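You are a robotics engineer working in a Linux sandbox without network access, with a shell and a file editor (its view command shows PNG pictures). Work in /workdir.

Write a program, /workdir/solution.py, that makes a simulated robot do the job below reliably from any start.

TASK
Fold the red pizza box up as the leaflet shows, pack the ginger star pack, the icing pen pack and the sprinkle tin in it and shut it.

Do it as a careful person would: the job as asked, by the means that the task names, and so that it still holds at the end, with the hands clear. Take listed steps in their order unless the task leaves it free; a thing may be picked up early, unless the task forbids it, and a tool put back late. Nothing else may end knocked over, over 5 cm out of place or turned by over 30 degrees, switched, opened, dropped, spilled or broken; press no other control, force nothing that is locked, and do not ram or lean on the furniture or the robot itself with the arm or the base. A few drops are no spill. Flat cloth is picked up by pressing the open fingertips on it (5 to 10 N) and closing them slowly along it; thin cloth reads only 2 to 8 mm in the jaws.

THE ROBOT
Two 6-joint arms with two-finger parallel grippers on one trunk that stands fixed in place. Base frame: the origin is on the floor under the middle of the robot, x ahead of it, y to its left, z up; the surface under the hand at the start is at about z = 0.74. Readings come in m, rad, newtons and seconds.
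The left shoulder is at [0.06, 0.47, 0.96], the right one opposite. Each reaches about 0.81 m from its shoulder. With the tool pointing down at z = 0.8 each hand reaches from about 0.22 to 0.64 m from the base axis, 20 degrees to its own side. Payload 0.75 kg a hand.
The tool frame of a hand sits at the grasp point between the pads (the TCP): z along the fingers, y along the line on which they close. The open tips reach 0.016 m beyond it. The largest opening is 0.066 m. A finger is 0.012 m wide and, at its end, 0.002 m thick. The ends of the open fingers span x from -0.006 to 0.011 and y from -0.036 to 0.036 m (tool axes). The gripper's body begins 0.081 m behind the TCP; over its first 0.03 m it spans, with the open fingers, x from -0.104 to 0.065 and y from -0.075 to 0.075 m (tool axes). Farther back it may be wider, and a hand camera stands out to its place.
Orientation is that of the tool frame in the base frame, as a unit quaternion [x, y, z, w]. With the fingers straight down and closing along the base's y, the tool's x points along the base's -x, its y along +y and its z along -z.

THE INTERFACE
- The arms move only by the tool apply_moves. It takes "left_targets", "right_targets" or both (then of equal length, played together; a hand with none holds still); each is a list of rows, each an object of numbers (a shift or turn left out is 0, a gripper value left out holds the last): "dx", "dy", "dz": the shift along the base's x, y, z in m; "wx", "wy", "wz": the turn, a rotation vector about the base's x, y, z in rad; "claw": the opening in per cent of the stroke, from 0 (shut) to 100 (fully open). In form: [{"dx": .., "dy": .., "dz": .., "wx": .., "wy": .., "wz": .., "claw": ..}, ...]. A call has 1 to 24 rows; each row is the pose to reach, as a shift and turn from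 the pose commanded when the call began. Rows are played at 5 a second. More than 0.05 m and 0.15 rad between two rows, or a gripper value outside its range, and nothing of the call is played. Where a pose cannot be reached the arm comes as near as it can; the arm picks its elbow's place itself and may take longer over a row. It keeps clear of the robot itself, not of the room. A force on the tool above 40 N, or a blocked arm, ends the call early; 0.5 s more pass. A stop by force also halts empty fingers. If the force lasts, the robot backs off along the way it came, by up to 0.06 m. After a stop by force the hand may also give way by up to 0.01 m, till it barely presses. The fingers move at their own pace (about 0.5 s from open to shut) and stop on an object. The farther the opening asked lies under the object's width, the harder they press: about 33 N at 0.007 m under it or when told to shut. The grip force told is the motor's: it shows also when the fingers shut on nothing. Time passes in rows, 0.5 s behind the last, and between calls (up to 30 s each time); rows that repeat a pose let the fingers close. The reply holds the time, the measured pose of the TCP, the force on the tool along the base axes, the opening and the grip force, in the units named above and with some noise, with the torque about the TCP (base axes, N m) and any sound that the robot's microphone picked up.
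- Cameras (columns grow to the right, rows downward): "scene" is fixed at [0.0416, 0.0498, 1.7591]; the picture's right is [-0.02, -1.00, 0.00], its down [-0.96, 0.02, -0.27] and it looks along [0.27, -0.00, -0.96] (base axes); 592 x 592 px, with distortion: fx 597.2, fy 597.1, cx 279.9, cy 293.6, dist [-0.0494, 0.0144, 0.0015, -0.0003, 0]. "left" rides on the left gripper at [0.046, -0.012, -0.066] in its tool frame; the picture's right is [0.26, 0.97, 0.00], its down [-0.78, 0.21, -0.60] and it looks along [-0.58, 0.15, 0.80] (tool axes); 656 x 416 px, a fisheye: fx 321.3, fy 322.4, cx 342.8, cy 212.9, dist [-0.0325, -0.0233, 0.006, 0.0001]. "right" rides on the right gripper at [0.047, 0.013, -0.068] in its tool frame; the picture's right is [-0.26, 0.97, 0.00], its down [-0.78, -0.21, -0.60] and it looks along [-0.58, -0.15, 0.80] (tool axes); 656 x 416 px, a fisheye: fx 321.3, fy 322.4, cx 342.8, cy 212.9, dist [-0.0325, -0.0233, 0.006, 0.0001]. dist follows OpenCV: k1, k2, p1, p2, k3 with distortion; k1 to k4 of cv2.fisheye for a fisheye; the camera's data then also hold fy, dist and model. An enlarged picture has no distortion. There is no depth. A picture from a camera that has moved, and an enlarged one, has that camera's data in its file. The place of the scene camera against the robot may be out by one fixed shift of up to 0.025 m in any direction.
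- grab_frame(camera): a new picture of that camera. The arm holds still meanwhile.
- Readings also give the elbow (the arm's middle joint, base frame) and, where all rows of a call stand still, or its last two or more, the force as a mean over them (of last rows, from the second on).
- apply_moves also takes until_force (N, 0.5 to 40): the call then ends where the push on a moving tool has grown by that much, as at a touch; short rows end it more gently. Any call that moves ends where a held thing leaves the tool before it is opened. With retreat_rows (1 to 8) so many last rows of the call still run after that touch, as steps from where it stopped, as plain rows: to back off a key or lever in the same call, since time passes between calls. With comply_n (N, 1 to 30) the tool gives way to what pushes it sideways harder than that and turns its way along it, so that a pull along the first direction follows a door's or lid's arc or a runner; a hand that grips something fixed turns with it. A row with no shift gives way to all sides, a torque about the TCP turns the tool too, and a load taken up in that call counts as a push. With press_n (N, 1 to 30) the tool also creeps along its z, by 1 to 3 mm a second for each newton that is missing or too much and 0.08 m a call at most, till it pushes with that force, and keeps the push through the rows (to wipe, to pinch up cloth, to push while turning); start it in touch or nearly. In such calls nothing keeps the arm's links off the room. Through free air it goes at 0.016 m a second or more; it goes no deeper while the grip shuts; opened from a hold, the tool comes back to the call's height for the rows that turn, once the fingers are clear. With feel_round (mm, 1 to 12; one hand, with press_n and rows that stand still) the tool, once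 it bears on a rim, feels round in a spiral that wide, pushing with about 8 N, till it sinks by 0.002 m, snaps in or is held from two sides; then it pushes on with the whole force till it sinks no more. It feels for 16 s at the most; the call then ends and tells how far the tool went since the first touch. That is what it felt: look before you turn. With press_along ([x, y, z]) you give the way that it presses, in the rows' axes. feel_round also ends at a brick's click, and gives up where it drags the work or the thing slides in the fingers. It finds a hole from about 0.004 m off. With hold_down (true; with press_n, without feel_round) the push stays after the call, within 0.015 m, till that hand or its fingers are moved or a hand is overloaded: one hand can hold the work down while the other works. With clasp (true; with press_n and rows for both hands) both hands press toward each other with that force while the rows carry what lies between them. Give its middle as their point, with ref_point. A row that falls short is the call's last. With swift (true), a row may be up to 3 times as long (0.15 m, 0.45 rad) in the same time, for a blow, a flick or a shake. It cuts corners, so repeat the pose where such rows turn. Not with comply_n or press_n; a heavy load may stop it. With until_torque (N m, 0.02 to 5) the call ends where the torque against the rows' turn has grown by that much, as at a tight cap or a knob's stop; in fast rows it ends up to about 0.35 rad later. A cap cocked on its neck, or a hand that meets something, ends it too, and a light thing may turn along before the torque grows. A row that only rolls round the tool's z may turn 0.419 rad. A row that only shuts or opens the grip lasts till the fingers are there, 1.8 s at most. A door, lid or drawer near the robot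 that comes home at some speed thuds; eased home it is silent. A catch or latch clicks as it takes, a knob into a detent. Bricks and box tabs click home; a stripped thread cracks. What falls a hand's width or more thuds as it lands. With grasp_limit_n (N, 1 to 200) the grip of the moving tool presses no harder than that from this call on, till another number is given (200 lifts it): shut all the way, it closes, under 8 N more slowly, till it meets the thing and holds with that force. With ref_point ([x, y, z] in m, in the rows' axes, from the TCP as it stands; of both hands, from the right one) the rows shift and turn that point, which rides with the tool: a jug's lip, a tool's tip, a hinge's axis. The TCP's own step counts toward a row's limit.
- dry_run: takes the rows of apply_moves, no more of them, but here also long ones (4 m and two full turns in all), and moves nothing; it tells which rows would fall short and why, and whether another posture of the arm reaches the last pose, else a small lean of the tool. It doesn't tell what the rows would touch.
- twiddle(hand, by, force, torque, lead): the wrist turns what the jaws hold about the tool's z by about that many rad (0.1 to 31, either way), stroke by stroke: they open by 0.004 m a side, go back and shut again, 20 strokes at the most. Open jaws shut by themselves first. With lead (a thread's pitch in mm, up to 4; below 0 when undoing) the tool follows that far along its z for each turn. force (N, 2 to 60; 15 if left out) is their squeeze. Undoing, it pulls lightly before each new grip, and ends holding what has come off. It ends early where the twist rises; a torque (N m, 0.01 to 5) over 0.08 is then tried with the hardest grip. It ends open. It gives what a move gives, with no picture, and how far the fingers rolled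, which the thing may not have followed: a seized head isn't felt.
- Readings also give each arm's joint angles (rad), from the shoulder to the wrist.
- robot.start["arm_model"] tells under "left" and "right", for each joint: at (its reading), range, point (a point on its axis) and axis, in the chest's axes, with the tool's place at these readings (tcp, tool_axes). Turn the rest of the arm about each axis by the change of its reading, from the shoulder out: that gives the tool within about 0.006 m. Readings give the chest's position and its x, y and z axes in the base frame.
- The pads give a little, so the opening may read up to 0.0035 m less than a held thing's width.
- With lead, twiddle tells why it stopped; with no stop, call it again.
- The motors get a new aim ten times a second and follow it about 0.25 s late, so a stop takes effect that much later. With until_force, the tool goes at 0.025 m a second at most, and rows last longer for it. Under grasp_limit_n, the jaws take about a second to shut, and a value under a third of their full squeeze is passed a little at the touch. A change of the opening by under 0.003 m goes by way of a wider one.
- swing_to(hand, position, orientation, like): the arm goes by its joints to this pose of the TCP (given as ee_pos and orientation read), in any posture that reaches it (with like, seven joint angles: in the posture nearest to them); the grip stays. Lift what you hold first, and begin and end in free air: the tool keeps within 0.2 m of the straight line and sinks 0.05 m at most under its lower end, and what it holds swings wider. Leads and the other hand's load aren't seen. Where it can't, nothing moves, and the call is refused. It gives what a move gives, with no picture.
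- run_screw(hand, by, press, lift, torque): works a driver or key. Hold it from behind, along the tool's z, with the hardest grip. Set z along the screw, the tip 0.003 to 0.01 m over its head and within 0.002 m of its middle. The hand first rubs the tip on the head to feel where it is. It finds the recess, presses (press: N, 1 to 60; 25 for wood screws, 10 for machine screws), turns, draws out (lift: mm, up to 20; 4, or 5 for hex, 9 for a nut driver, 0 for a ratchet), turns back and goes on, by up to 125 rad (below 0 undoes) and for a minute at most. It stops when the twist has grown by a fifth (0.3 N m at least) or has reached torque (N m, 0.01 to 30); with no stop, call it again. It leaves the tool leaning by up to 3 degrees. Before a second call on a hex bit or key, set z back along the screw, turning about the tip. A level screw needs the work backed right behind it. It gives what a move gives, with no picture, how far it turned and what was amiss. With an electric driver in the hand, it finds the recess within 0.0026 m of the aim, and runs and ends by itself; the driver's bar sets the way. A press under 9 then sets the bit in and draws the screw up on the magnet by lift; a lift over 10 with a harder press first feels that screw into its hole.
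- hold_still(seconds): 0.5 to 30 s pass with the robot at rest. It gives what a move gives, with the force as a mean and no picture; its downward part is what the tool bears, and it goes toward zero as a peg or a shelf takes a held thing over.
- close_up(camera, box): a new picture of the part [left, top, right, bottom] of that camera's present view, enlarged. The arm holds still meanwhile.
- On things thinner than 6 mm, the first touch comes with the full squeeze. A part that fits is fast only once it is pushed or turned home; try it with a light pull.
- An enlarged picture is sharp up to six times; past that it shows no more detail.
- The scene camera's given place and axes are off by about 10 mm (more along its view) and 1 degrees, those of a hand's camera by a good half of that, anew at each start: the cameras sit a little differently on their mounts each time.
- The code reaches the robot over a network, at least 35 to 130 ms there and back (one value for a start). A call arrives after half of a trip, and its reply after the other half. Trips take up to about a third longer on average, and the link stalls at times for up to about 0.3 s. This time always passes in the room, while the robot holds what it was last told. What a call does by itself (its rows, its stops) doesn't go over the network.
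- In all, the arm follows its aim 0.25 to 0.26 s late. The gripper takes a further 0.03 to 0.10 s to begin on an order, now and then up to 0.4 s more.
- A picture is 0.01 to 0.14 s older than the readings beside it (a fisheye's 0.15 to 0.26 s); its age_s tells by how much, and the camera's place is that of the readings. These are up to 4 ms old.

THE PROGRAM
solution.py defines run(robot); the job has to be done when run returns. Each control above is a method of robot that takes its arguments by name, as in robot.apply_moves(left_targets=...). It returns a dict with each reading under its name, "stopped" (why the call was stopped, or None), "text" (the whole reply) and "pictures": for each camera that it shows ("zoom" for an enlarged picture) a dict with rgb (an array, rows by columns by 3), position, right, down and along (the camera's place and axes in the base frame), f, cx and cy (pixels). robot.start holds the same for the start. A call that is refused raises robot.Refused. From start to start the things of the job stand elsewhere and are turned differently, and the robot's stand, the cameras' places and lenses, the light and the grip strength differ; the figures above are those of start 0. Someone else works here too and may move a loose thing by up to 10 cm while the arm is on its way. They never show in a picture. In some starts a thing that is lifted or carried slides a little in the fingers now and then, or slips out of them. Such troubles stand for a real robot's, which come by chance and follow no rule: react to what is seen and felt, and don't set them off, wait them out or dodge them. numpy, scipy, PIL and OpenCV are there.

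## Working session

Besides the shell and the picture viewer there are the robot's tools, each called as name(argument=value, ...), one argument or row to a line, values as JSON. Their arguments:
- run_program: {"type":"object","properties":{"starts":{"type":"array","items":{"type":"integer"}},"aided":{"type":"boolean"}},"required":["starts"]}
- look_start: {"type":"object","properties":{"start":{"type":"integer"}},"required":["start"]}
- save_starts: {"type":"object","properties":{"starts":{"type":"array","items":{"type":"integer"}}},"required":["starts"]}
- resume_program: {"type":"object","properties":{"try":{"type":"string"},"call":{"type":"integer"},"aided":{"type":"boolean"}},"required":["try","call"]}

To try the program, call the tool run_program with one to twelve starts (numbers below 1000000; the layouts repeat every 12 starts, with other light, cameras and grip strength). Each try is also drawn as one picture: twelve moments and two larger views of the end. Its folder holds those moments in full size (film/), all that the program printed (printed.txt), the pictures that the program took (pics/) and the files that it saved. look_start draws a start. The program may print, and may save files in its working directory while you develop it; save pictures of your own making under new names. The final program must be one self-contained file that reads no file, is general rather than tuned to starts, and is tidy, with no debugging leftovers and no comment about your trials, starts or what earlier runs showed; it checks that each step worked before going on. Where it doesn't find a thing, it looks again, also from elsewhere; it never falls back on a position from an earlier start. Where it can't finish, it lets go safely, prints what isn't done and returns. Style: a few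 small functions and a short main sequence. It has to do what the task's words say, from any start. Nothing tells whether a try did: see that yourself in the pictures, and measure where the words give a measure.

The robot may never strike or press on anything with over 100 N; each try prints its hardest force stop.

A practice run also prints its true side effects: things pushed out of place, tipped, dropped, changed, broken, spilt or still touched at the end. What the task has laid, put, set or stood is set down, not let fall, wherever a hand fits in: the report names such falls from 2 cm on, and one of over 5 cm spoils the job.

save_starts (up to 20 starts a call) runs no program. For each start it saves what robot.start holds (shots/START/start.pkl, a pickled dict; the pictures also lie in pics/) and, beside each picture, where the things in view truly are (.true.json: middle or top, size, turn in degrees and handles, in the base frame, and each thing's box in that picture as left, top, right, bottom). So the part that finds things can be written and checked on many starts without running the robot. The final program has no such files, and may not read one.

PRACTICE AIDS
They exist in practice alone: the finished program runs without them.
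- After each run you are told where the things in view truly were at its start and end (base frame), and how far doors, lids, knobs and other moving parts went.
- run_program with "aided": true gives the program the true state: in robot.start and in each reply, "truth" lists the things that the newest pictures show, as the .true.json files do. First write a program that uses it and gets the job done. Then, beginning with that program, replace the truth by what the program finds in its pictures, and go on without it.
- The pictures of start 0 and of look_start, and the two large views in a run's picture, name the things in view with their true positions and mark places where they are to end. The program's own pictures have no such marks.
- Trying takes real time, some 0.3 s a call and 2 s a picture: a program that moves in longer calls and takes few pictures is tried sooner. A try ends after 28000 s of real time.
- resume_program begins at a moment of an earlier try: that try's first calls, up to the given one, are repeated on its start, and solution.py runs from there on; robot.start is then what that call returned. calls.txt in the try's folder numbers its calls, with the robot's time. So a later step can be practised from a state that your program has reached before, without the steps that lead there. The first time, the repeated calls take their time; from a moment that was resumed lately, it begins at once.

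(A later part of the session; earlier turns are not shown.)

run_program(
  starts=[36,25,26,27,28,30,31],
  aided=true,
)

```text
start 36: the program ran to its end; ended at 2199 s after 1063 calls; force stops 1, the hardest at 40 N; side effects: none; picture: runs/048_start36/film.png
truly, at the start (base frame, m): red pizza box middle [0.315, -0.044, 0.741], turned -179.0 degrees; ginger star pack middle [0.548, 0.277, 0.753], turned -11.0 degrees; red pizza box inside top [0.315, -0.046, 0.743], turned -179.0 degrees; icing pen pack middle [0.316, 0.277, 0.75], turned -98.0 degrees; sprinkle tin middle [0.231, 0.228, 0.753], turned -39.0 degrees; red pizza box right side middle [0.206, -0.046, 0.741], turned to -0.0 degrees (shut 90.0, open 0.0); red pizza box front wall middle [0.312, 0.069, 0.741], turned to -0.0 degrees (shut 90.0, open 0.0); red pizza box right front ear middle [0.204, 0.066, 0.741], turned to -0.0 degrees (shut 90.0, open 0.0); red pizza box wall top middle [0.311, 0.099, 0.741], turned to -0.0 degrees (shut 90.0, open 0.0); red pizza box left side middle [0.423, -0.041, 0.741], turned to -0.0 degrees (shut 90.0, open 0.0); red pizza box back wall middle [0.317, -0.157, 0.741], turned to -0.0 degrees (shut 90.0, open 0.0); red pizza box inner wall middle [0.311, 0.129, 0.741], turned to -0.0 degrees (shut 90.0, open 0.0); red pizza box right back ear middle [0.209, -0.159, 0.741], turned to 0.0 degrees (shut 90.0, open 0.0); red pizza box left front ear middle [0.42, 0.071, 0.741], turned to -0.0 degrees (shut 90.0, open 0.0); red pizza box left back ear middle [0.425, -0.154, 0.741], turned to 0.0 degrees (shut 90.0, open 0.0); red pizza box lid middle [0.32, -0.265, 0.741], turned to 0.0 degrees (shut 90.0, open 0.0)
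truly, at the end (base frame, m): red pizza box middle [0.39, 0.061, 0.741], turned -179.0 degrees; ginger star pack middle [0.392, 0.035, 0.756], turned 1.0 degrees; red pizza box inside top [0.39, 0.059, 0.743], turned -179.0 degrees; icing pen pack middle [0.391, 0.076, 0.762], turned -179.0 degrees; sprinkle tin middle [0.231, 0.228, 0.753], turned -39.0 degrees; red pizza box lid flap middle [0.394, -0.247, 0.763], turned to 77.0 degrees (shut 90.0, open 0.0); red pizza box right lid wing middle [0.315, -0.165, 0.762], turned to 86.4 degrees (shut 90.0, open 0.0); red pizza box wall top middle [0.389, 0.144, 0.795], turned to 88.7 degrees (shut 90.0, open 0.0); red pizza box front wall middle [0.389, 0.147, 0.768], turned to 89.5 degrees (shut 90.0, open 0.0); red pizza box inner wall middle [0.389, 0.14, 0.768], turned to 90.5 degrees (shut 90.0, open 0.0); red pizza box lid middle [0.393, -0.161, 0.741], turned to -0.0 degrees (shut 90.0, open 0.0); red pizza box left front ear middle [0.44, 0.145, 0.767], turned to 89.6 degrees (shut 90.0, open 0.0); red pizza box left lid wing middle [0.472, -0.163, 0.762], turned to 84.0 degrees (shut 90.0, open 0.0); red pizza box right side middle [0.309, 0.059, 0.768], turned to 90.9 degrees (shut 90.0, open 0.0); red pizza box left side middle [0.471, 0.062, 0.768], turned to 91.4 degrees (shut 90.0, open 0.0); red pizza box back wall middle [0.391, -0.053, 0.741], turned to 0.0 degrees (shut 90.0, open 0.0)
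truly, parts that move: red pizza box right side turns from 90 (shut) to 0 (open) degrees: -0 at the start, -0 to 145.5 on the way, 90.9 at the end; red pizza box front wall turns from 90 (shut) to 0 (open) degrees: -0 at the start, -0 to 91 on the way, 89.5 at the end; red pizza box right front ear turns from 90 (shut) to 0 (open) degrees: -0 at the start, -25.6 to 167 on the way, 89.6 at the end; red pizza box wall top turns from 90 (shut) to 0 (open) degrees: -0 at the start, -0.2 to 89.2 on the way, 88.7 at the end; red pizza box left side turns from 90 (shut) to 0 (open) degrees: -0 at the start, -0 to 148.2 on the way, 91.4 at the end; red pizza box back wall turns from 90 (shut) to 0 (open) degrees: -0 at the start, -0.8 to 1.1 on the way, 0 at the end; red pizza box inner wall turns from 90 (shut) to 0 (open) degrees: -0 at the start, -0.1 to 111.7 on the way, 90.5 at the end; red pizza box right back ear turns from 90 (shut) to 0 (open) degrees: 0 at the start, -25.6 to 168.4 on the way, 92.7 at the end
Stopped, because the icing pen pack was not found. Not done: packing, shutting the lid.

start 25: the program ran to its end; ended at 2127 s after 1010 calls; force stops 0; side effects: none; picture: runs/048_start25/film.png
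truly, at the start (base frame, m): red pizza box middle [0.404, -0.022, 0.741], turned -171.0 degrees; ginger star pack middle [0.613, 0.357, 0.753], turned 110.0 degrees; red pizza box inside top [0.404, -0.024, 0.743], turned -171.0 degrees; icing pen pack middle [0.491, 0.359, 0.75], turned -100.0 degrees; sprinkle tin middle [0.314, 0.254, 0.753], turned 58.0 degrees; red pizza box right side middle [0.297, -0.039, 0.741], turned to -0.0 degrees (shut 90.0, open 0.0); red pizza box right front ear middle [0.279, 0.072, 0.741], turned to -0.0 degrees (shut 90.0, open 0.0); red pizza box front wall middle [0.386, 0.09, 0.741], turned to -0.0 degrees (shut 90.0, open 0.0); red pizza box wall top middle [0.381, 0.119, 0.741], turned to -0.0 degrees (shut 90.0, open 0.0); red pizza box right back ear middle [0.315, -0.15, 0.741], turned to 0.0 degrees (shut 90.0, open 0.0); red pizza box back wall middle [0.422, -0.134, 0.741], turned to -0.0 degrees (shut 90.0, open 0.0); red pizza box inner wall middle [0.376, 0.148, 0.741], turned to -0.0 degrees (shut 90.0, open 0.0); red pizza box left side middle [0.511, -0.005, 0.741], turned to -0.0 degrees (shut 90.0, open 0.0); red pizza box left front ear middle [0.492, 0.106, 0.741], turned to -0.0 degrees (shut 90.0, open 0.0); red pizza box left back ear middle [0.528, -0.116, 0.741], turned to 0.0 degrees (shut 90.0, open 0.0); red pizza box lid middle [0.439, -0.24, 0.741], turned to 0.0 degrees (shut 90.0, open 0.0)
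truly, at the end (base frame, m): red pizza box middle [0.389, 0.066, 0.741], turned -179.0 degrees; ginger star pack middle [0.391, 0.013, 0.756], turned 1.0 degrees; red pizza box inside top [0.389, 0.064, 0.743], turned -179.0 degrees; icing pen pack middle [0.491, 0.359, 0.75], turned -100.0 degrees; sprinkle tin middle [0.314, 0.254, 0.753], turned 58.0 degrees; red pizza box lid flap middle [0.391, -0.245, 0.762], turned to 68.9 degrees (shut 90.0, open 0.0); red pizza box wall top middle [0.388, 0.149, 0.795], turned to 88.5 degrees (shut 90.0, open 0.0); red pizza box right lid wing middle [0.312, -0.16, 0.762], turned to 84.7 degrees (shut 90.0, open 0.0); red pizza box front wall middle [0.388, 0.153, 0.768], turned to 89.5 degrees (shut 90.0, open 0.0); red pizza box inner wall middle [0.388, 0.145, 0.769], turned to 90.7 degrees (shut 90.0, open 0.0); red pizza box lid middle [0.391, -0.156, 0.742], turned to -0.1 degrees (shut 90.0, open 0.0); red pizza box left front ear middle [0.439, 0.15, 0.767], turned to 89.6 degrees (shut 90.0, open 0.0); red pizza box left lid wing middle [0.47, -0.158, 0.762], turned to 84.3 degrees (shut 90.0, open 0.0); red pizza box right side middle [0.308, 0.065, 0.768], turned to 91.4 degrees (shut 90.0, open 0.0); red pizza box left side middle [0.47, 0.066, 0.768], turned to 91.4 degrees (shut 90.0, open 0.0); red pizza box right back ear middle [0.337, -0.026, 0.767], turned to 74.7 degrees (shut 90.0, open 0.0)
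truly, parts that move: red pizza box right side turns from 90 (shut) to 0 (open) degrees: -0 at the start, -0 to 147.9 on the way, 91.4 at the end; red pizza box right front ear turns from 90 (shut) to 0 (open) degrees: -0 at the start, -25 to 169.1 on the way, 89.6 at the end; red pizza box front wall turns from 90 (shut) to 0 (open) degrees: -0 at the start, -0.1 to 90.9 on the way, 89.5 at the end; red pizza box wall top turns from 90 (shut) to 0 (open) degrees: -0 at the start, -0.2 to 88.9 on the way, 88.5 at the end; red pizza box right back ear turns from 90 (shut) to 0 (open) degrees: 0 at the start, -25.2 to 166.6 on the way, 74.7 at the end; red pizza box back wall turns from 90 (shut) to 0 (open) degrees: -0 at the start, -0.4 to 2.3 on the way, 0.1 at the end; red pizza box inner wall turns from 90 (shut) to 0 (open) degrees: -0 at the start, -0.2 to 110.8 on the way, 90.7 at the end; red pizza box left side turns from 90 (shut) to 0 (open) degrees: -0 at the start, -0 to 148 on the way, 91.4 at the end
Stopped, because the icing pen pack was not found. Not done: packing, shutting the lid.

start 26: the program ran to its end; ended at 1402 s after 650 calls; force stops 0; side effects: none; picture: runs/048_start26/film.png
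truly, at the start (base frame, m): red pizza box middle [0.4, -0.038, 0.742], turned -159.0 degrees; ginger star pack middle [0.544, 0.254, 0.753], turned 81.0 degrees; red pizza box inside top [0.4, -0.04, 0.743], turned -159.0 degrees; icing pen pack middle [0.452, 0.254, 0.75], turned -88.0 degrees; sprinkle tin middle [0.369, 0.246, 0.753], turned 172.0 degrees; red pizza box right side middle [0.299, -0.077, 0.742], turned to 0.0 degrees (shut 90.0, open 0.0); red pizza box front wall middle [0.359, 0.067, 0.741], turned to 0.0 degrees (shut 90.0, open 0.0); red pizza box right front ear middle [0.259, 0.028, 0.741], turned to 0.0 degrees (shut 90.0, open 0.0); red pizza box wall top middle [0.349, 0.095, 0.741], turned to 0.0 degrees (shut 90.0, open 0.0); red pizza box back wall middle [0.44, -0.144, 0.742], turned to -0.0 degrees (shut 90.0, open 0.0); red pizza box right back ear middle [0.339, -0.182, 0.742], turned to 0.0 degrees (shut 90.0, open 0.0); red pizza box left side middle [0.501, 0.0, 0.742], turned to 0.0 degrees (shut 90.0, open 0.0); red pizza box inner wall middle [0.338, 0.123, 0.741], turned to 0.0 degrees (shut 90.0, open 0.0); red pizza box left front ear middle [0.46, 0.105, 0.741], turned to 0.0 degrees (shut 90.0, open 0.0); red pizza box left back ear middle [0.541, -0.105, 0.742], turned to 0.0 degrees (shut 90.0, open 0.0); red pizza box lid middle [0.479, -0.245, 0.742], turned to 0.0 degrees (shut 90.0, open 0.0)
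truly, at the end (base frame, m): red pizza box middle [0.387, -0.045, 0.741], turned 178.0 degrees; ginger star pack middle [0.544, 0.254, 0.753], turned 81.0 degrees; red pizza box inside top [0.386, -0.047, 0.743], turned 178.0 degrees; icing pen pack middle [0.452, 0.254, 0.75], turned -88.0 degrees; sprinkle tin middle [0.369, 0.246, 0.753], turned 172.0 degrees; red pizza box lid flap middle [0.376, -0.369, 0.742], turned to 0.0 degrees (shut 90.0, open 0.0); red pizza box right lid wing middle [0.282, -0.266, 0.742], turned to 0.2 degrees (shut 90.0, open 0.0); red pizza box lid middle [0.38, -0.266, 0.741], turned to -0.0 degrees (shut 90.0, open 0.0); red pizza box left lid wing middle [0.477, -0.272, 0.742], turned to 0.1 degrees (shut 90.0, open 0.0); red pizza box right back ear middle [0.33, -0.125, 0.77], turned to 93.1 degrees (shut 90.0, open 0.0); red pizza box back wall middle [0.383, -0.158, 0.741], turned to 0.0 degrees (shut 90.0, open 0.0); red pizza box left back ear middle [0.438, -0.128, 0.77], turned to 93.0 degrees (shut 90.0, open 0.0); red pizza box wall top middle [0.39, 0.075, 0.787], turned to 33.7 degrees (shut 90.0, open 0.0); red pizza box inner wall middle [0.39, 0.051, 0.8], turned to 72.0 degrees (shut 90.0, open 0.0); red pizza box front wall middle [0.39, 0.058, 0.763], turned to 52.0 degrees (shut 90.0, open 0.0); red pizza box right front ear middle [0.335, 0.04, 0.77], turned to 89.2 degrees (shut 90.0, open 0.0)
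truly, parts that move: red pizza box right side turns from 90 (shut) to 0 (open) degrees: 0 at the start, 0 to 147.6 on the way, 85.3 at the end; red pizza box front wall turns from 90 (shut) to 0 (open) degrees: 0 at the start, -0.1 to 91.2 on the way, 52 at the end; red pizza box right front ear turns from 90 (shut) to 0 (open) degrees: 0 at the start, -23.8 to 169 on the way, 89.2 at the end; red pizza box wall top turns from 90 (shut) to 0 (open) degrees: 0 at the start, -0.2 to 62.8 on the way, 33.7 at the end; red pizza box back wall turns from 90 (shut) to 0 (open) degrees: -0 at the start, -0.1 to 2.2 on the way, 0 at the end; red pizza box right back ear turns from 90 (shut) to 0 (open) degrees: 0 at the start, -23.9 to 168.6 on the way, 93.1 at the end; red pizza box left side turns from 90 (shut) to 0 (open) degrees: 0 at the start, 0 to 145.8 on the way, 86 at the end; red pizza box inner wall turns from 90 (shut) to 0 (open) degrees: 0 at the start, -0.1 to 122.1 on the way, 72 at the end
Stopped, because the front wall does not lock. Not done: the front wall, the lid's wings and flap, packing, shutting the lid.

start 27: the program ran to its end; ended at 2575 s after 1120 calls; force stops 2, the hardest at 40 N; side effects: none; picture: runs/048_start27/film.png
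truly, at the start (base frame, m): red pizza box middle [0.384, -0.041, 0.741], turned -149.0 degrees; ginger star pack middle [0.553, 0.266, 0.753], turned -147.0 degrees; red pizza box inside top [0.385, -0.043, 0.743], turned -149.0 degrees; icing pen pack middle [0.414, 0.316, 0.75], turned -27.0 degrees; sprinkle tin middle [0.292, 0.272, 0.753], turned 170.0 degrees; red pizza box right front ear middle [0.234, 0.0, 0.741], turned to -0.0 degrees (shut 90.0, open 0.0); red pizza box right side middle [0.291, -0.097, 0.741], turned to -0.0 degrees (shut 90.0, open 0.0); red pizza box front wall middle [0.326, 0.056, 0.741], turned to -0.0 degrees (shut 90.0, open 0.0); red pizza box wall top middle [0.311, 0.082, 0.741], turned to -0.0 degrees (shut 90.0, open 0.0); red pizza box inner wall middle [0.296, 0.107, 0.741], turned to -0.0 degrees (shut 90.0, open 0.0); red pizza box right back ear middle [0.349, -0.193, 0.741], turned to 0.0 degrees (shut 90.0, open 0.0); red pizza box back wall middle [0.442, -0.139, 0.741], turned to -0.0 degrees (shut 90.0, open 0.0); red pizza box left front ear middle [0.419, 0.111, 0.741], turned to -0.0 degrees (shut 90.0, open 0.0); red pizza box left side middle [0.477, 0.014, 0.741], turned to -0.0 degrees (shut 90.0, open 0.0); red pizza box left back ear middle [0.535, -0.083, 0.741], turned to 0.0 degrees (shut 90.0, open 0.0); red pizza box right lid wing middle [0.415, -0.284, 0.741], turned to 0.0 degrees (shut 90.0, open 0.0)
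truly, at the end (base frame, m): red pizza box middle [0.394, 0.078, 0.741], turned -178.0 degrees; ginger star pack middle [0.398, 0.017, 0.756], turned -178.0 degrees; red pizza box inside top [0.394, 0.076, 0.743], turned -178.0 degrees; icing pen pack middle [0.392, 0.081, 0.753], turned 2.0 degrees; sprinkle tin middle [0.391, 0.125, 0.756], turned -98.0 degrees; red pizza box lid flap middle [0.404, -0.21, 0.817], turned to 84.2 degrees (shut 90.0, open 0.0); red pizza box wall top middle [0.391, 0.161, 0.795], turned to 89.0 degrees (shut 90.0, open 0.0); red pizza box right lid wing middle [0.321, -0.138, 0.789], turned to 82.1 degrees (shut 90.0, open 0.0); red pizza box front wall middle [0.391, 0.165, 0.768], turned to 89.5 degrees (shut 90.0, open 0.0); red pizza box inner wall middle [0.391, 0.157, 0.768], turned to 90.2 degrees (shut 90.0, open 0.0); red pizza box lid middle [0.401, -0.139, 0.769], turned to 19.5 degrees (shut 90.0, open 0.0); red pizza box left front ear middle [0.443, 0.163, 0.768], turned to 89.6 degrees (shut 90.0, open 0.0); red pizza box left lid wing middle [0.479, -0.132, 0.789], turned to 88.6 degrees (shut 90.0, open 0.0); red pizza box right side middle [0.312, 0.075, 0.768], turned to 89.2 degrees (shut 90.0, open 0.0); red pizza box left side middle [0.476, 0.081, 0.768], turned to 89.2 degrees (shut 90.0, open 0.0)
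truly, parts that move: red pizza box right front ear turns from 90 (shut) to 0 (open) degrees: -0 at the start, -27.9 to 165.5 on the way, 89.6 at the end; red pizza box right side turns from 90 (shut) to 0 (open) degrees: -0 at the start, -0 to 146.7 on the way, 89.2 at the end; red pizza box front wall turns from 90 (shut) to 0 (open) degrees: -0 at the start, -0 to 90.6 on the way, 89.5 at the end; red pizza box wall top turns from 90 (shut) to 0 (open) degrees: -0 at the start, -0.2 to 89.9 on the way, 89 at the end; red pizza box inner wall turns from 90 (shut) to 0 (open) degrees: -0 at the start, -0.1 to 112.7 on the way, 90.2 at the end; red pizza box right back ear turns from 90 (shut) to 0 (open) degrees: 0 at the start, -27.9 to 165.2 on the way, 78.1 at the end; red pizza box back wall turns from 90 (shut) to 0 (open) degrees: -0 at the start, -3.6 to 0.8 on the way, -0 at the end; red pizza box left front ear turns from 90 (shut) to 0 (open) degrees: -0 at the start, -26.3 to 167.1 on the way, 89.6 at the end
Stopped, because the lid does not stay shut. Not done: shutting the lid.

start 28: the program ran to its end; ended at 2112 s after 990 calls; force stops 0; side effects: none; picture: runs/048_start28/film.png
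truly, at the start (base frame, m): red pizza box middle [0.502, -0.028, 0.741], turned -179.0 degrees; ginger star pack middle [0.563, 0.31, 0.753], turned -33.0 degrees; red pizza box inside top [0.502, -0.03, 0.743], turned -179.0 degrees; icing pen pack middle [0.384, 0.37, 0.75], turned 95.0 degrees; sprinkle tin middle [0.35, 0.214, 0.753], turned -160.0 degrees; red pizza box inner wall middle [0.5, 0.145, 0.741], turned to -0.0 degrees (shut 90.0, open 0.0); red pizza box right side middle [0.394, -0.029, 0.741], turned to -0.0 degrees (shut 90.0, open 0.0); red pizza box right back ear middle [0.395, -0.142, 0.741], turned to 0.0 degrees (shut 90.0, open 0.0); red pizza box wall top middle [0.5, 0.115, 0.741], turned to -0.0 degrees (shut 90.0, open 0.0); red pizza box right front ear middle [0.393, 0.083, 0.741], turned to -0.0 degrees (shut 90.0, open 0.0); red pizza box front wall middle [0.501, 0.085, 0.741], turned to -0.0 degrees (shut 90.0, open 0.0); red pizza box back wall middle [0.503, -0.141, 0.741], turned to -0.0 degrees (shut 90.0, open 0.0); red pizza box left front ear middle [0.609, 0.086, 0.741], turned to -0.0 degrees (shut 90.0, open 0.0); red pizza box right lid wing middle [0.406, -0.254, 0.741], turned to 0.0 degrees (shut 90.0, open 0.0); red pizza box lid middle [0.504, -0.249, 0.741], turned to 0.0 degrees (shut 90.0, open 0.0)
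truly, at the end (base frame, m): red pizza box middle [0.402, 0.056, 0.741], turned -179.0 degrees; ginger star pack middle [0.404, -0.001, 0.756], turned 1.0 degrees; red pizza box inside top [0.402, 0.054, 0.743], turned -179.0 degrees; icing pen pack middle [0.401, 0.059, 0.753], turned 1.0 degrees; sprinkle tin middle [0.398, 0.101, 0.756], turned -68.0 degrees; red pizza box lid flap middle [0.407, -0.259, 0.772], turned to 52.2 degrees (shut 90.0, open 0.0); red pizza box right lid wing middle [0.325, -0.169, 0.771], turned to 82.1 degrees (shut 90.0, open 0.0); red pizza box wall top middle [0.4, 0.139, 0.795], turned to 88.1 degrees (shut 90.0, open 0.0); red pizza box front wall middle [0.4, 0.143, 0.768], turned to 89.5 degrees (shut 90.0, open 0.0); red pizza box lid middle [0.405, -0.165, 0.75], turned to -3.1 degrees (shut 90.0, open 0.0); red pizza box inner wall middle [0.4, 0.136, 0.769], turned to 91.2 degrees (shut 90.0, open 0.0); red pizza box left lid wing middle [0.482, -0.166, 0.771], turned to 91.8 degrees (shut 90.0, open 0.0); red pizza box left front ear middle [0.453, 0.14, 0.768], turned to 89.6 degrees (shut 90.0, open 0.0); red pizza box right side middle [0.32, 0.054, 0.768], turned to 89.4 degrees (shut 90.0, open 0.0); red pizza box back wall middle [0.403, -0.057, 0.744], turned to 5.7 degrees (shut 90.0, open 0.0); red pizza box right back ear middle [0.351, -0.031, 0.768], turned to 85.4 degrees (shut 90.0, open 0.0)
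truly, parts that move: red pizza box inner wall turns from 90 (shut) to 0 (open) degrees: -0 at the start, -0.2 to 113.5 on the way, 91.2 at the end; red pizza box right side turns from 90 (shut) to 0 (open) degrees: -0 at the start, -0 to 144.6 on the way, 89.4 at the end; red pizza box right back ear turns from 90 (shut) to 0 (open) degrees: 0 at the start, -23.2 to 166.3 on the way, 85.4 at the end; red pizza box wall top turns from 90 (shut) to 0 (open) degrees: -0 at the start, -0.2 to 97 on the way, 88.1 at the end; red pizza box right front ear turns from 90 (shut) to 0 (open) degrees: -0 at the start, -23.3 to 168.4 on the way, 89.6 at the end; red pizza box front wall turns from 90 (shut) to 0 (open) degrees: -0 at the start, -0 to 90.9 on the way, 89.5 at the end; red pizza box back wall turns from 90 (shut) to 0 (open) degrees: -0 at the start, -0.3 to 8.1 on the way, 5.7 at the end; red pizza box left front ear turns from 90 (shut) to 0 (open) degrees: -0 at the start, -28.1 to 166.2 on the way, 89.6 at the end
Stopped, because the lid does not stay shut. Not done: shutting the lid.

start 30: the program ran to its end; ended at 2465 s after 1094 calls; force stops 0; side effects: none; picture: runs/048_start30/film.png
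truly, at the start (base frame, m): red pizza box middle [0.462, -0.006, 0.741], turned 158.0 degrees; ginger star pack middle [0.604, 0.327, 0.753], turned 57.0 degrees; red pizza box inside top [0.461, -0.007, 0.743], turned 158.0 degrees; icing pen pack middle [0.462, 0.302, 0.75], turned 149.0 degrees; sprinkle tin middle [0.34, 0.28, 0.753], turned 26.0 degrees; red pizza box right back ear middle [0.32, -0.071, 0.741], turned to 0.0 degrees (shut 90.0, open 0.0); red pizza box right side middle [0.361, 0.034, 0.741], turned to -0.0 degrees (shut 90.0, open 0.0); red pizza box back wall middle [0.42, -0.111, 0.741], turned to -0.0 degrees (shut 90.0, open 0.0); red pizza box right lid wing middle [0.288, -0.179, 0.741], turned to 0.0 degrees (shut 90.0, open 0.0); red pizza box right front ear middle [0.402, 0.139, 0.741], turned to -0.0 degrees (shut 90.0, open 0.0); red pizza box lid middle [0.38, -0.211, 0.741], turned to 0.0 degrees (shut 90.0, open 0.0); red pizza box front wall middle [0.503, 0.1, 0.741], turned to -0.0 degrees (shut 90.0, open 0.0); red pizza box wall top middle [0.514, 0.128, 0.741], turned to -0.0 degrees (shut 90.0, open 0.0); red pizza box left back ear middle [0.521, -0.15, 0.741], turned to 0.0 degrees (shut 90.0, open 0.0); red pizza box left side middle [0.562, -0.045, 0.741], turned to -0.0 degrees (shut 90.0, open 0.0); red pizza box inner wall middle [0.525, 0.155, 0.741], turned to -0.0 degrees (shut 90.0, open 0.0)
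truly, at the end (base frame, m): red pizza box middle [0.393, 0.066, 0.741], turned -178.0 degrees; ginger star pack middle [0.391, 0.007, 0.756], turned 1.0 degrees; red pizza box inside top [0.393, 0.064, 0.743], turned -178.0 degrees; icing pen pack middle [0.392, 0.07, 0.753], turned -179.0 degrees; sprinkle tin middle [0.392, 0.114, 0.765], turned 120.0 degrees; red pizza box lid flap middle [0.401, -0.213, 0.839], turned to 81.6 degrees (shut 90.0, open 0.0); red pizza box right lid wing middle [0.321, -0.143, 0.802], turned to 87.3 degrees (shut 90.0, open 0.0); red pizza box wall top middle [0.39, 0.149, 0.795], turned to 89.4 degrees (shut 90.0, open 0.0); red pizza box lid middle [0.399, -0.147, 0.782], turned to 22.1 degrees (shut 90.0, open 0.0); red pizza box front wall middle [0.39, 0.153, 0.768], turned to 89.5 degrees (shut 90.0, open 0.0); red pizza box inner wall middle [0.39, 0.145, 0.768], turned to 89.9 degrees (shut 90.0, open 0.0); red pizza box left front ear middle [0.443, 0.151, 0.768], turned to 89.6 degrees (shut 90.0, open 0.0); red pizza box left lid wing middle [0.479, -0.138, 0.802], turned to 82.3 degrees (shut 90.0, open 0.0); red pizza box right side middle [0.311, 0.063, 0.768], turned to 89.2 degrees (shut 90.0, open 0.0); red pizza box left side middle [0.474, 0.068, 0.768], turned to 89.2 degrees (shut 90.0, open 0.0); red pizza box right back ear middle [0.342, -0.023, 0.768], turned to 81.9 degrees (shut 90.0, open 0.0)
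truly, parts that move: red pizza box right back ear turns from 90 (shut) to 0 (open) degrees: 0 at the start, -26.6 to 165.6 on the way, 81.9 at the end; red pizza box right side turns from 90 (shut) to 0 (open) degrees: -0 at the start, -0 to 148.6 on the way, 89.2 at the end; red pizza box back wall turns from 90 (shut) to 0 (open) degrees: -0 at the start, -0.5 to 4.3 on the way, 4.3 at the end; red pizza box right lid wing turns from 90 (shut) to 0 (open) degrees: 0 at the start, 0 to 147.6 on the way, 87.3 at the end; red pizza box right front ear turns from 90 (shut) to 0 (open) degrees: -0 at the start, -26.5 to 165.9 on the way, 89.6 at the end; red pizza box lid turns from 90 (shut) to 0 (open) degrees: 0 at the start, -0.5 to 27.7 on the way, 22.1 at the end; red pizza box front wall turns from 90 (shut) to 0 (open) degrees: -0 at the start, -0.1 to 90.8 on the way, 89.5 at the end; red pizza box wall top turns from 90 (shut) to 0 (open) degrees: -0 at the start, -0.2 to 89.7 on the way, 89.4 at the end
Stopped, because the lid does not stay shut. Not done: shutting the lid.

start 31: the program ran to its end; ended at 2401 s after 1129 calls; force stops 6, the hardest at 50 N; side effects: none; picture: runs/048_start31/film.png
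truly, at the start (base frame, m): red pizza box middle [0.446, -0.072, 0.741], turned 169.0 degrees; ginger star pack middle [0.693, 0.25, 0.753], turned 75.0 degrees; red pizza box inside top [0.446, -0.073, 0.743], turned 169.0 degrees; icing pen pack middle [0.541, 0.273, 0.75], turned -53.0 degrees; sprinkle tin middle [0.38, 0.269, 0.753], turned -17.0 degrees; red pizza box right side middle [0.34, -0.051, 0.741], turned to -0.0 degrees (shut 90.0, open 0.0); red pizza box right back ear middle [0.319, -0.162, 0.741], turned to 0.0 degrees (shut 90.0, open 0.0); red pizza box right front ear middle [0.361, 0.059, 0.741], turned to -0.0 degrees (shut 90.0, open 0.0); red pizza box back wall middle [0.424, -0.183, 0.741], turned to -0.0 degrees (shut 90.0, open 0.0); red pizza box front wall middle [0.467, 0.039, 0.741], turned to -0.0 degrees (shut 90.0, open 0.0); red pizza box wall top middle [0.473, 0.069, 0.741], turned to -0.0 degrees (shut 90.0, open 0.0); red pizza box inner wall middle [0.479, 0.098, 0.741], turned to -0.0 degrees (shut 90.0, open 0.0); red pizza box left side middle [0.552, -0.092, 0.741], turned to -0.0 degrees (shut 90.0, open 0.0); red pizza box right lid wing middle [0.307, -0.274, 0.741], turned to 0.0 degrees (shut 90.0, open 0.0); red pizza box left back ear middle [0.531, -0.203, 0.741], turned to 0.0 degrees (shut 90.0, open 0.0); red pizza box left front ear middle [0.573, 0.018, 0.741], turned to -0.0 degrees (shut 90.0, open 0.0)
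truly, at the end (base frame, m): red pizza box middle [0.434, 0.023, 0.741], turned 175.0 degrees; ginger star pack middle [0.435, -0.026, 0.756], turned -4.0 degrees; red pizza box inside top [0.434, 0.022, 0.743], turned 175.0 degrees; icing pen pack middle [0.413, 0.059, 0.753], turned 175.0 degrees; sprinkle tin middle [0.38, 0.269, 0.753], turned -17.0 degrees; red pizza box lid flap middle [0.409, -0.284, 0.763], turned to 73.7 degrees (shut 90.0, open 0.0); red pizza box right lid wing middle [0.337, -0.194, 0.762], turned to 85.1 degrees (shut 90.0, open 0.0); red pizza box lid middle [0.416, -0.197, 0.741], turned to -0.0 degrees (shut 90.0, open 0.0); red pizza box left lid wing middle [0.492, -0.207, 0.762], turned to 90.5 degrees (shut 90.0, open 0.0); red pizza box wall top middle [0.441, 0.107, 0.794], turned to 90.6 degrees (shut 90.0, open 0.0); red pizza box front wall middle [0.441, 0.11, 0.768], turned to 89.5 degrees (shut 90.0, open 0.0); red pizza box inner wall middle [0.441, 0.103, 0.768], turned to 88.6 degrees (shut 90.0, open 0.0); red pizza box right back ear middle [0.376, -0.057, 0.767], turned to 86.5 degrees (shut 90.0, open 0.0); red pizza box back wall middle [0.425, -0.09, 0.741], turned to 0.0 degrees (shut 90.0, open 0.0); red pizza box right side middle [0.354, 0.03, 0.768], turned to 91.0 degrees (shut 90.0, open 0.0); red pizza box left back ear middle [0.479, -0.066, 0.767], turned to 86.6 degrees (shut 90.0, open 0.0)
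truly, parts that move: red pizza box right side turns from 90 (shut) to 0 (open) degrees: -0 at the start, -0 to 147.2 on the way, 91 at the end; red pizza box right back ear turns from 90 (shut) to 0 (open) degrees: 0 at the start, -23.4 to 166.1 on the way, 86.5 at the end; red pizza box right front ear turns from 90 (shut) to 0 (open) degrees: -0 at the start, -23.2 to 166.9 on the way, 89.6 at the end; red pizza box back wall turns from 90 (shut) to 0 (open) degrees: -0 at the start, -0.6 to 1.5 on the way, 0 at the end; red pizza box front wall turns from 90 (shut) to 0 (open) degrees: -0 at the start, -0 to 90.9 on the way, 89.5 at the end; red pizza box wall top turns from 90 (shut) to 0 (open) degrees: -0 at the start, -0.2 to 90.6 on the way, 90.6 at the end; red pizza box inner wall turns from 90 (shut) to 0 (open) degrees: -0 at the start, -0.2 to 100.6 on the way, 88.6 at the end; red pizza box left side turns from 90 (shut) to 0 (open) degrees: -0 at the start, -0 to 147.6 on the way, 91.4 at the end
Stopped, because the icing pen pack was not found. Not done: packing, shutting the lid.
```

```bash
cd /workdir; ls; wc -l parts/*; cat mk.sh; ls runs | tail -10
```

```text
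last.sh
mk.sh
mont.py
parts
parts_v1
parts_v2
parts_v3
pics
runs
shots
solution.py
src
start0
tmp
   47 parts/a_head.py
  301 parts/b_arm.py
  116 parts/c_box.py
  195 parts/d_see.py
  116 parts/e_calibrate.py
  116 parts/f_fold.py
  280 parts/g_pair.py
   35 parts/h_place.py
  135 parts/i_things.py
  142 parts/j_bench.py
   17 parts/z_run.py
 1500 total
#!/bin/bash
# ./mk.sh            final program (NOTE/SEEN lines stripped)
# ./mk.sh log        the same with logging;  ./mk.sh exp.py  with logging and another main
cd /workdir
if [ -z "$1" ]; then cat parts/[a-z]_*.py | grep -v 'NOTE(\|SEEN(' > solution.py
elif [ "$1" = log ]; then (cat parts/[a-z]_*.py src/dbg.py; echo 'run=spied(run)') > solution.py
else (cat parts/[a-z]_*.py src/dbg.py "$1"; echo 'run=spied(run)') > solution.py; fi
047_start21
047_start22
047_start23
048_start25
048_start26
048_start27
048_start28
048_start30
048_start31
048_start36
```

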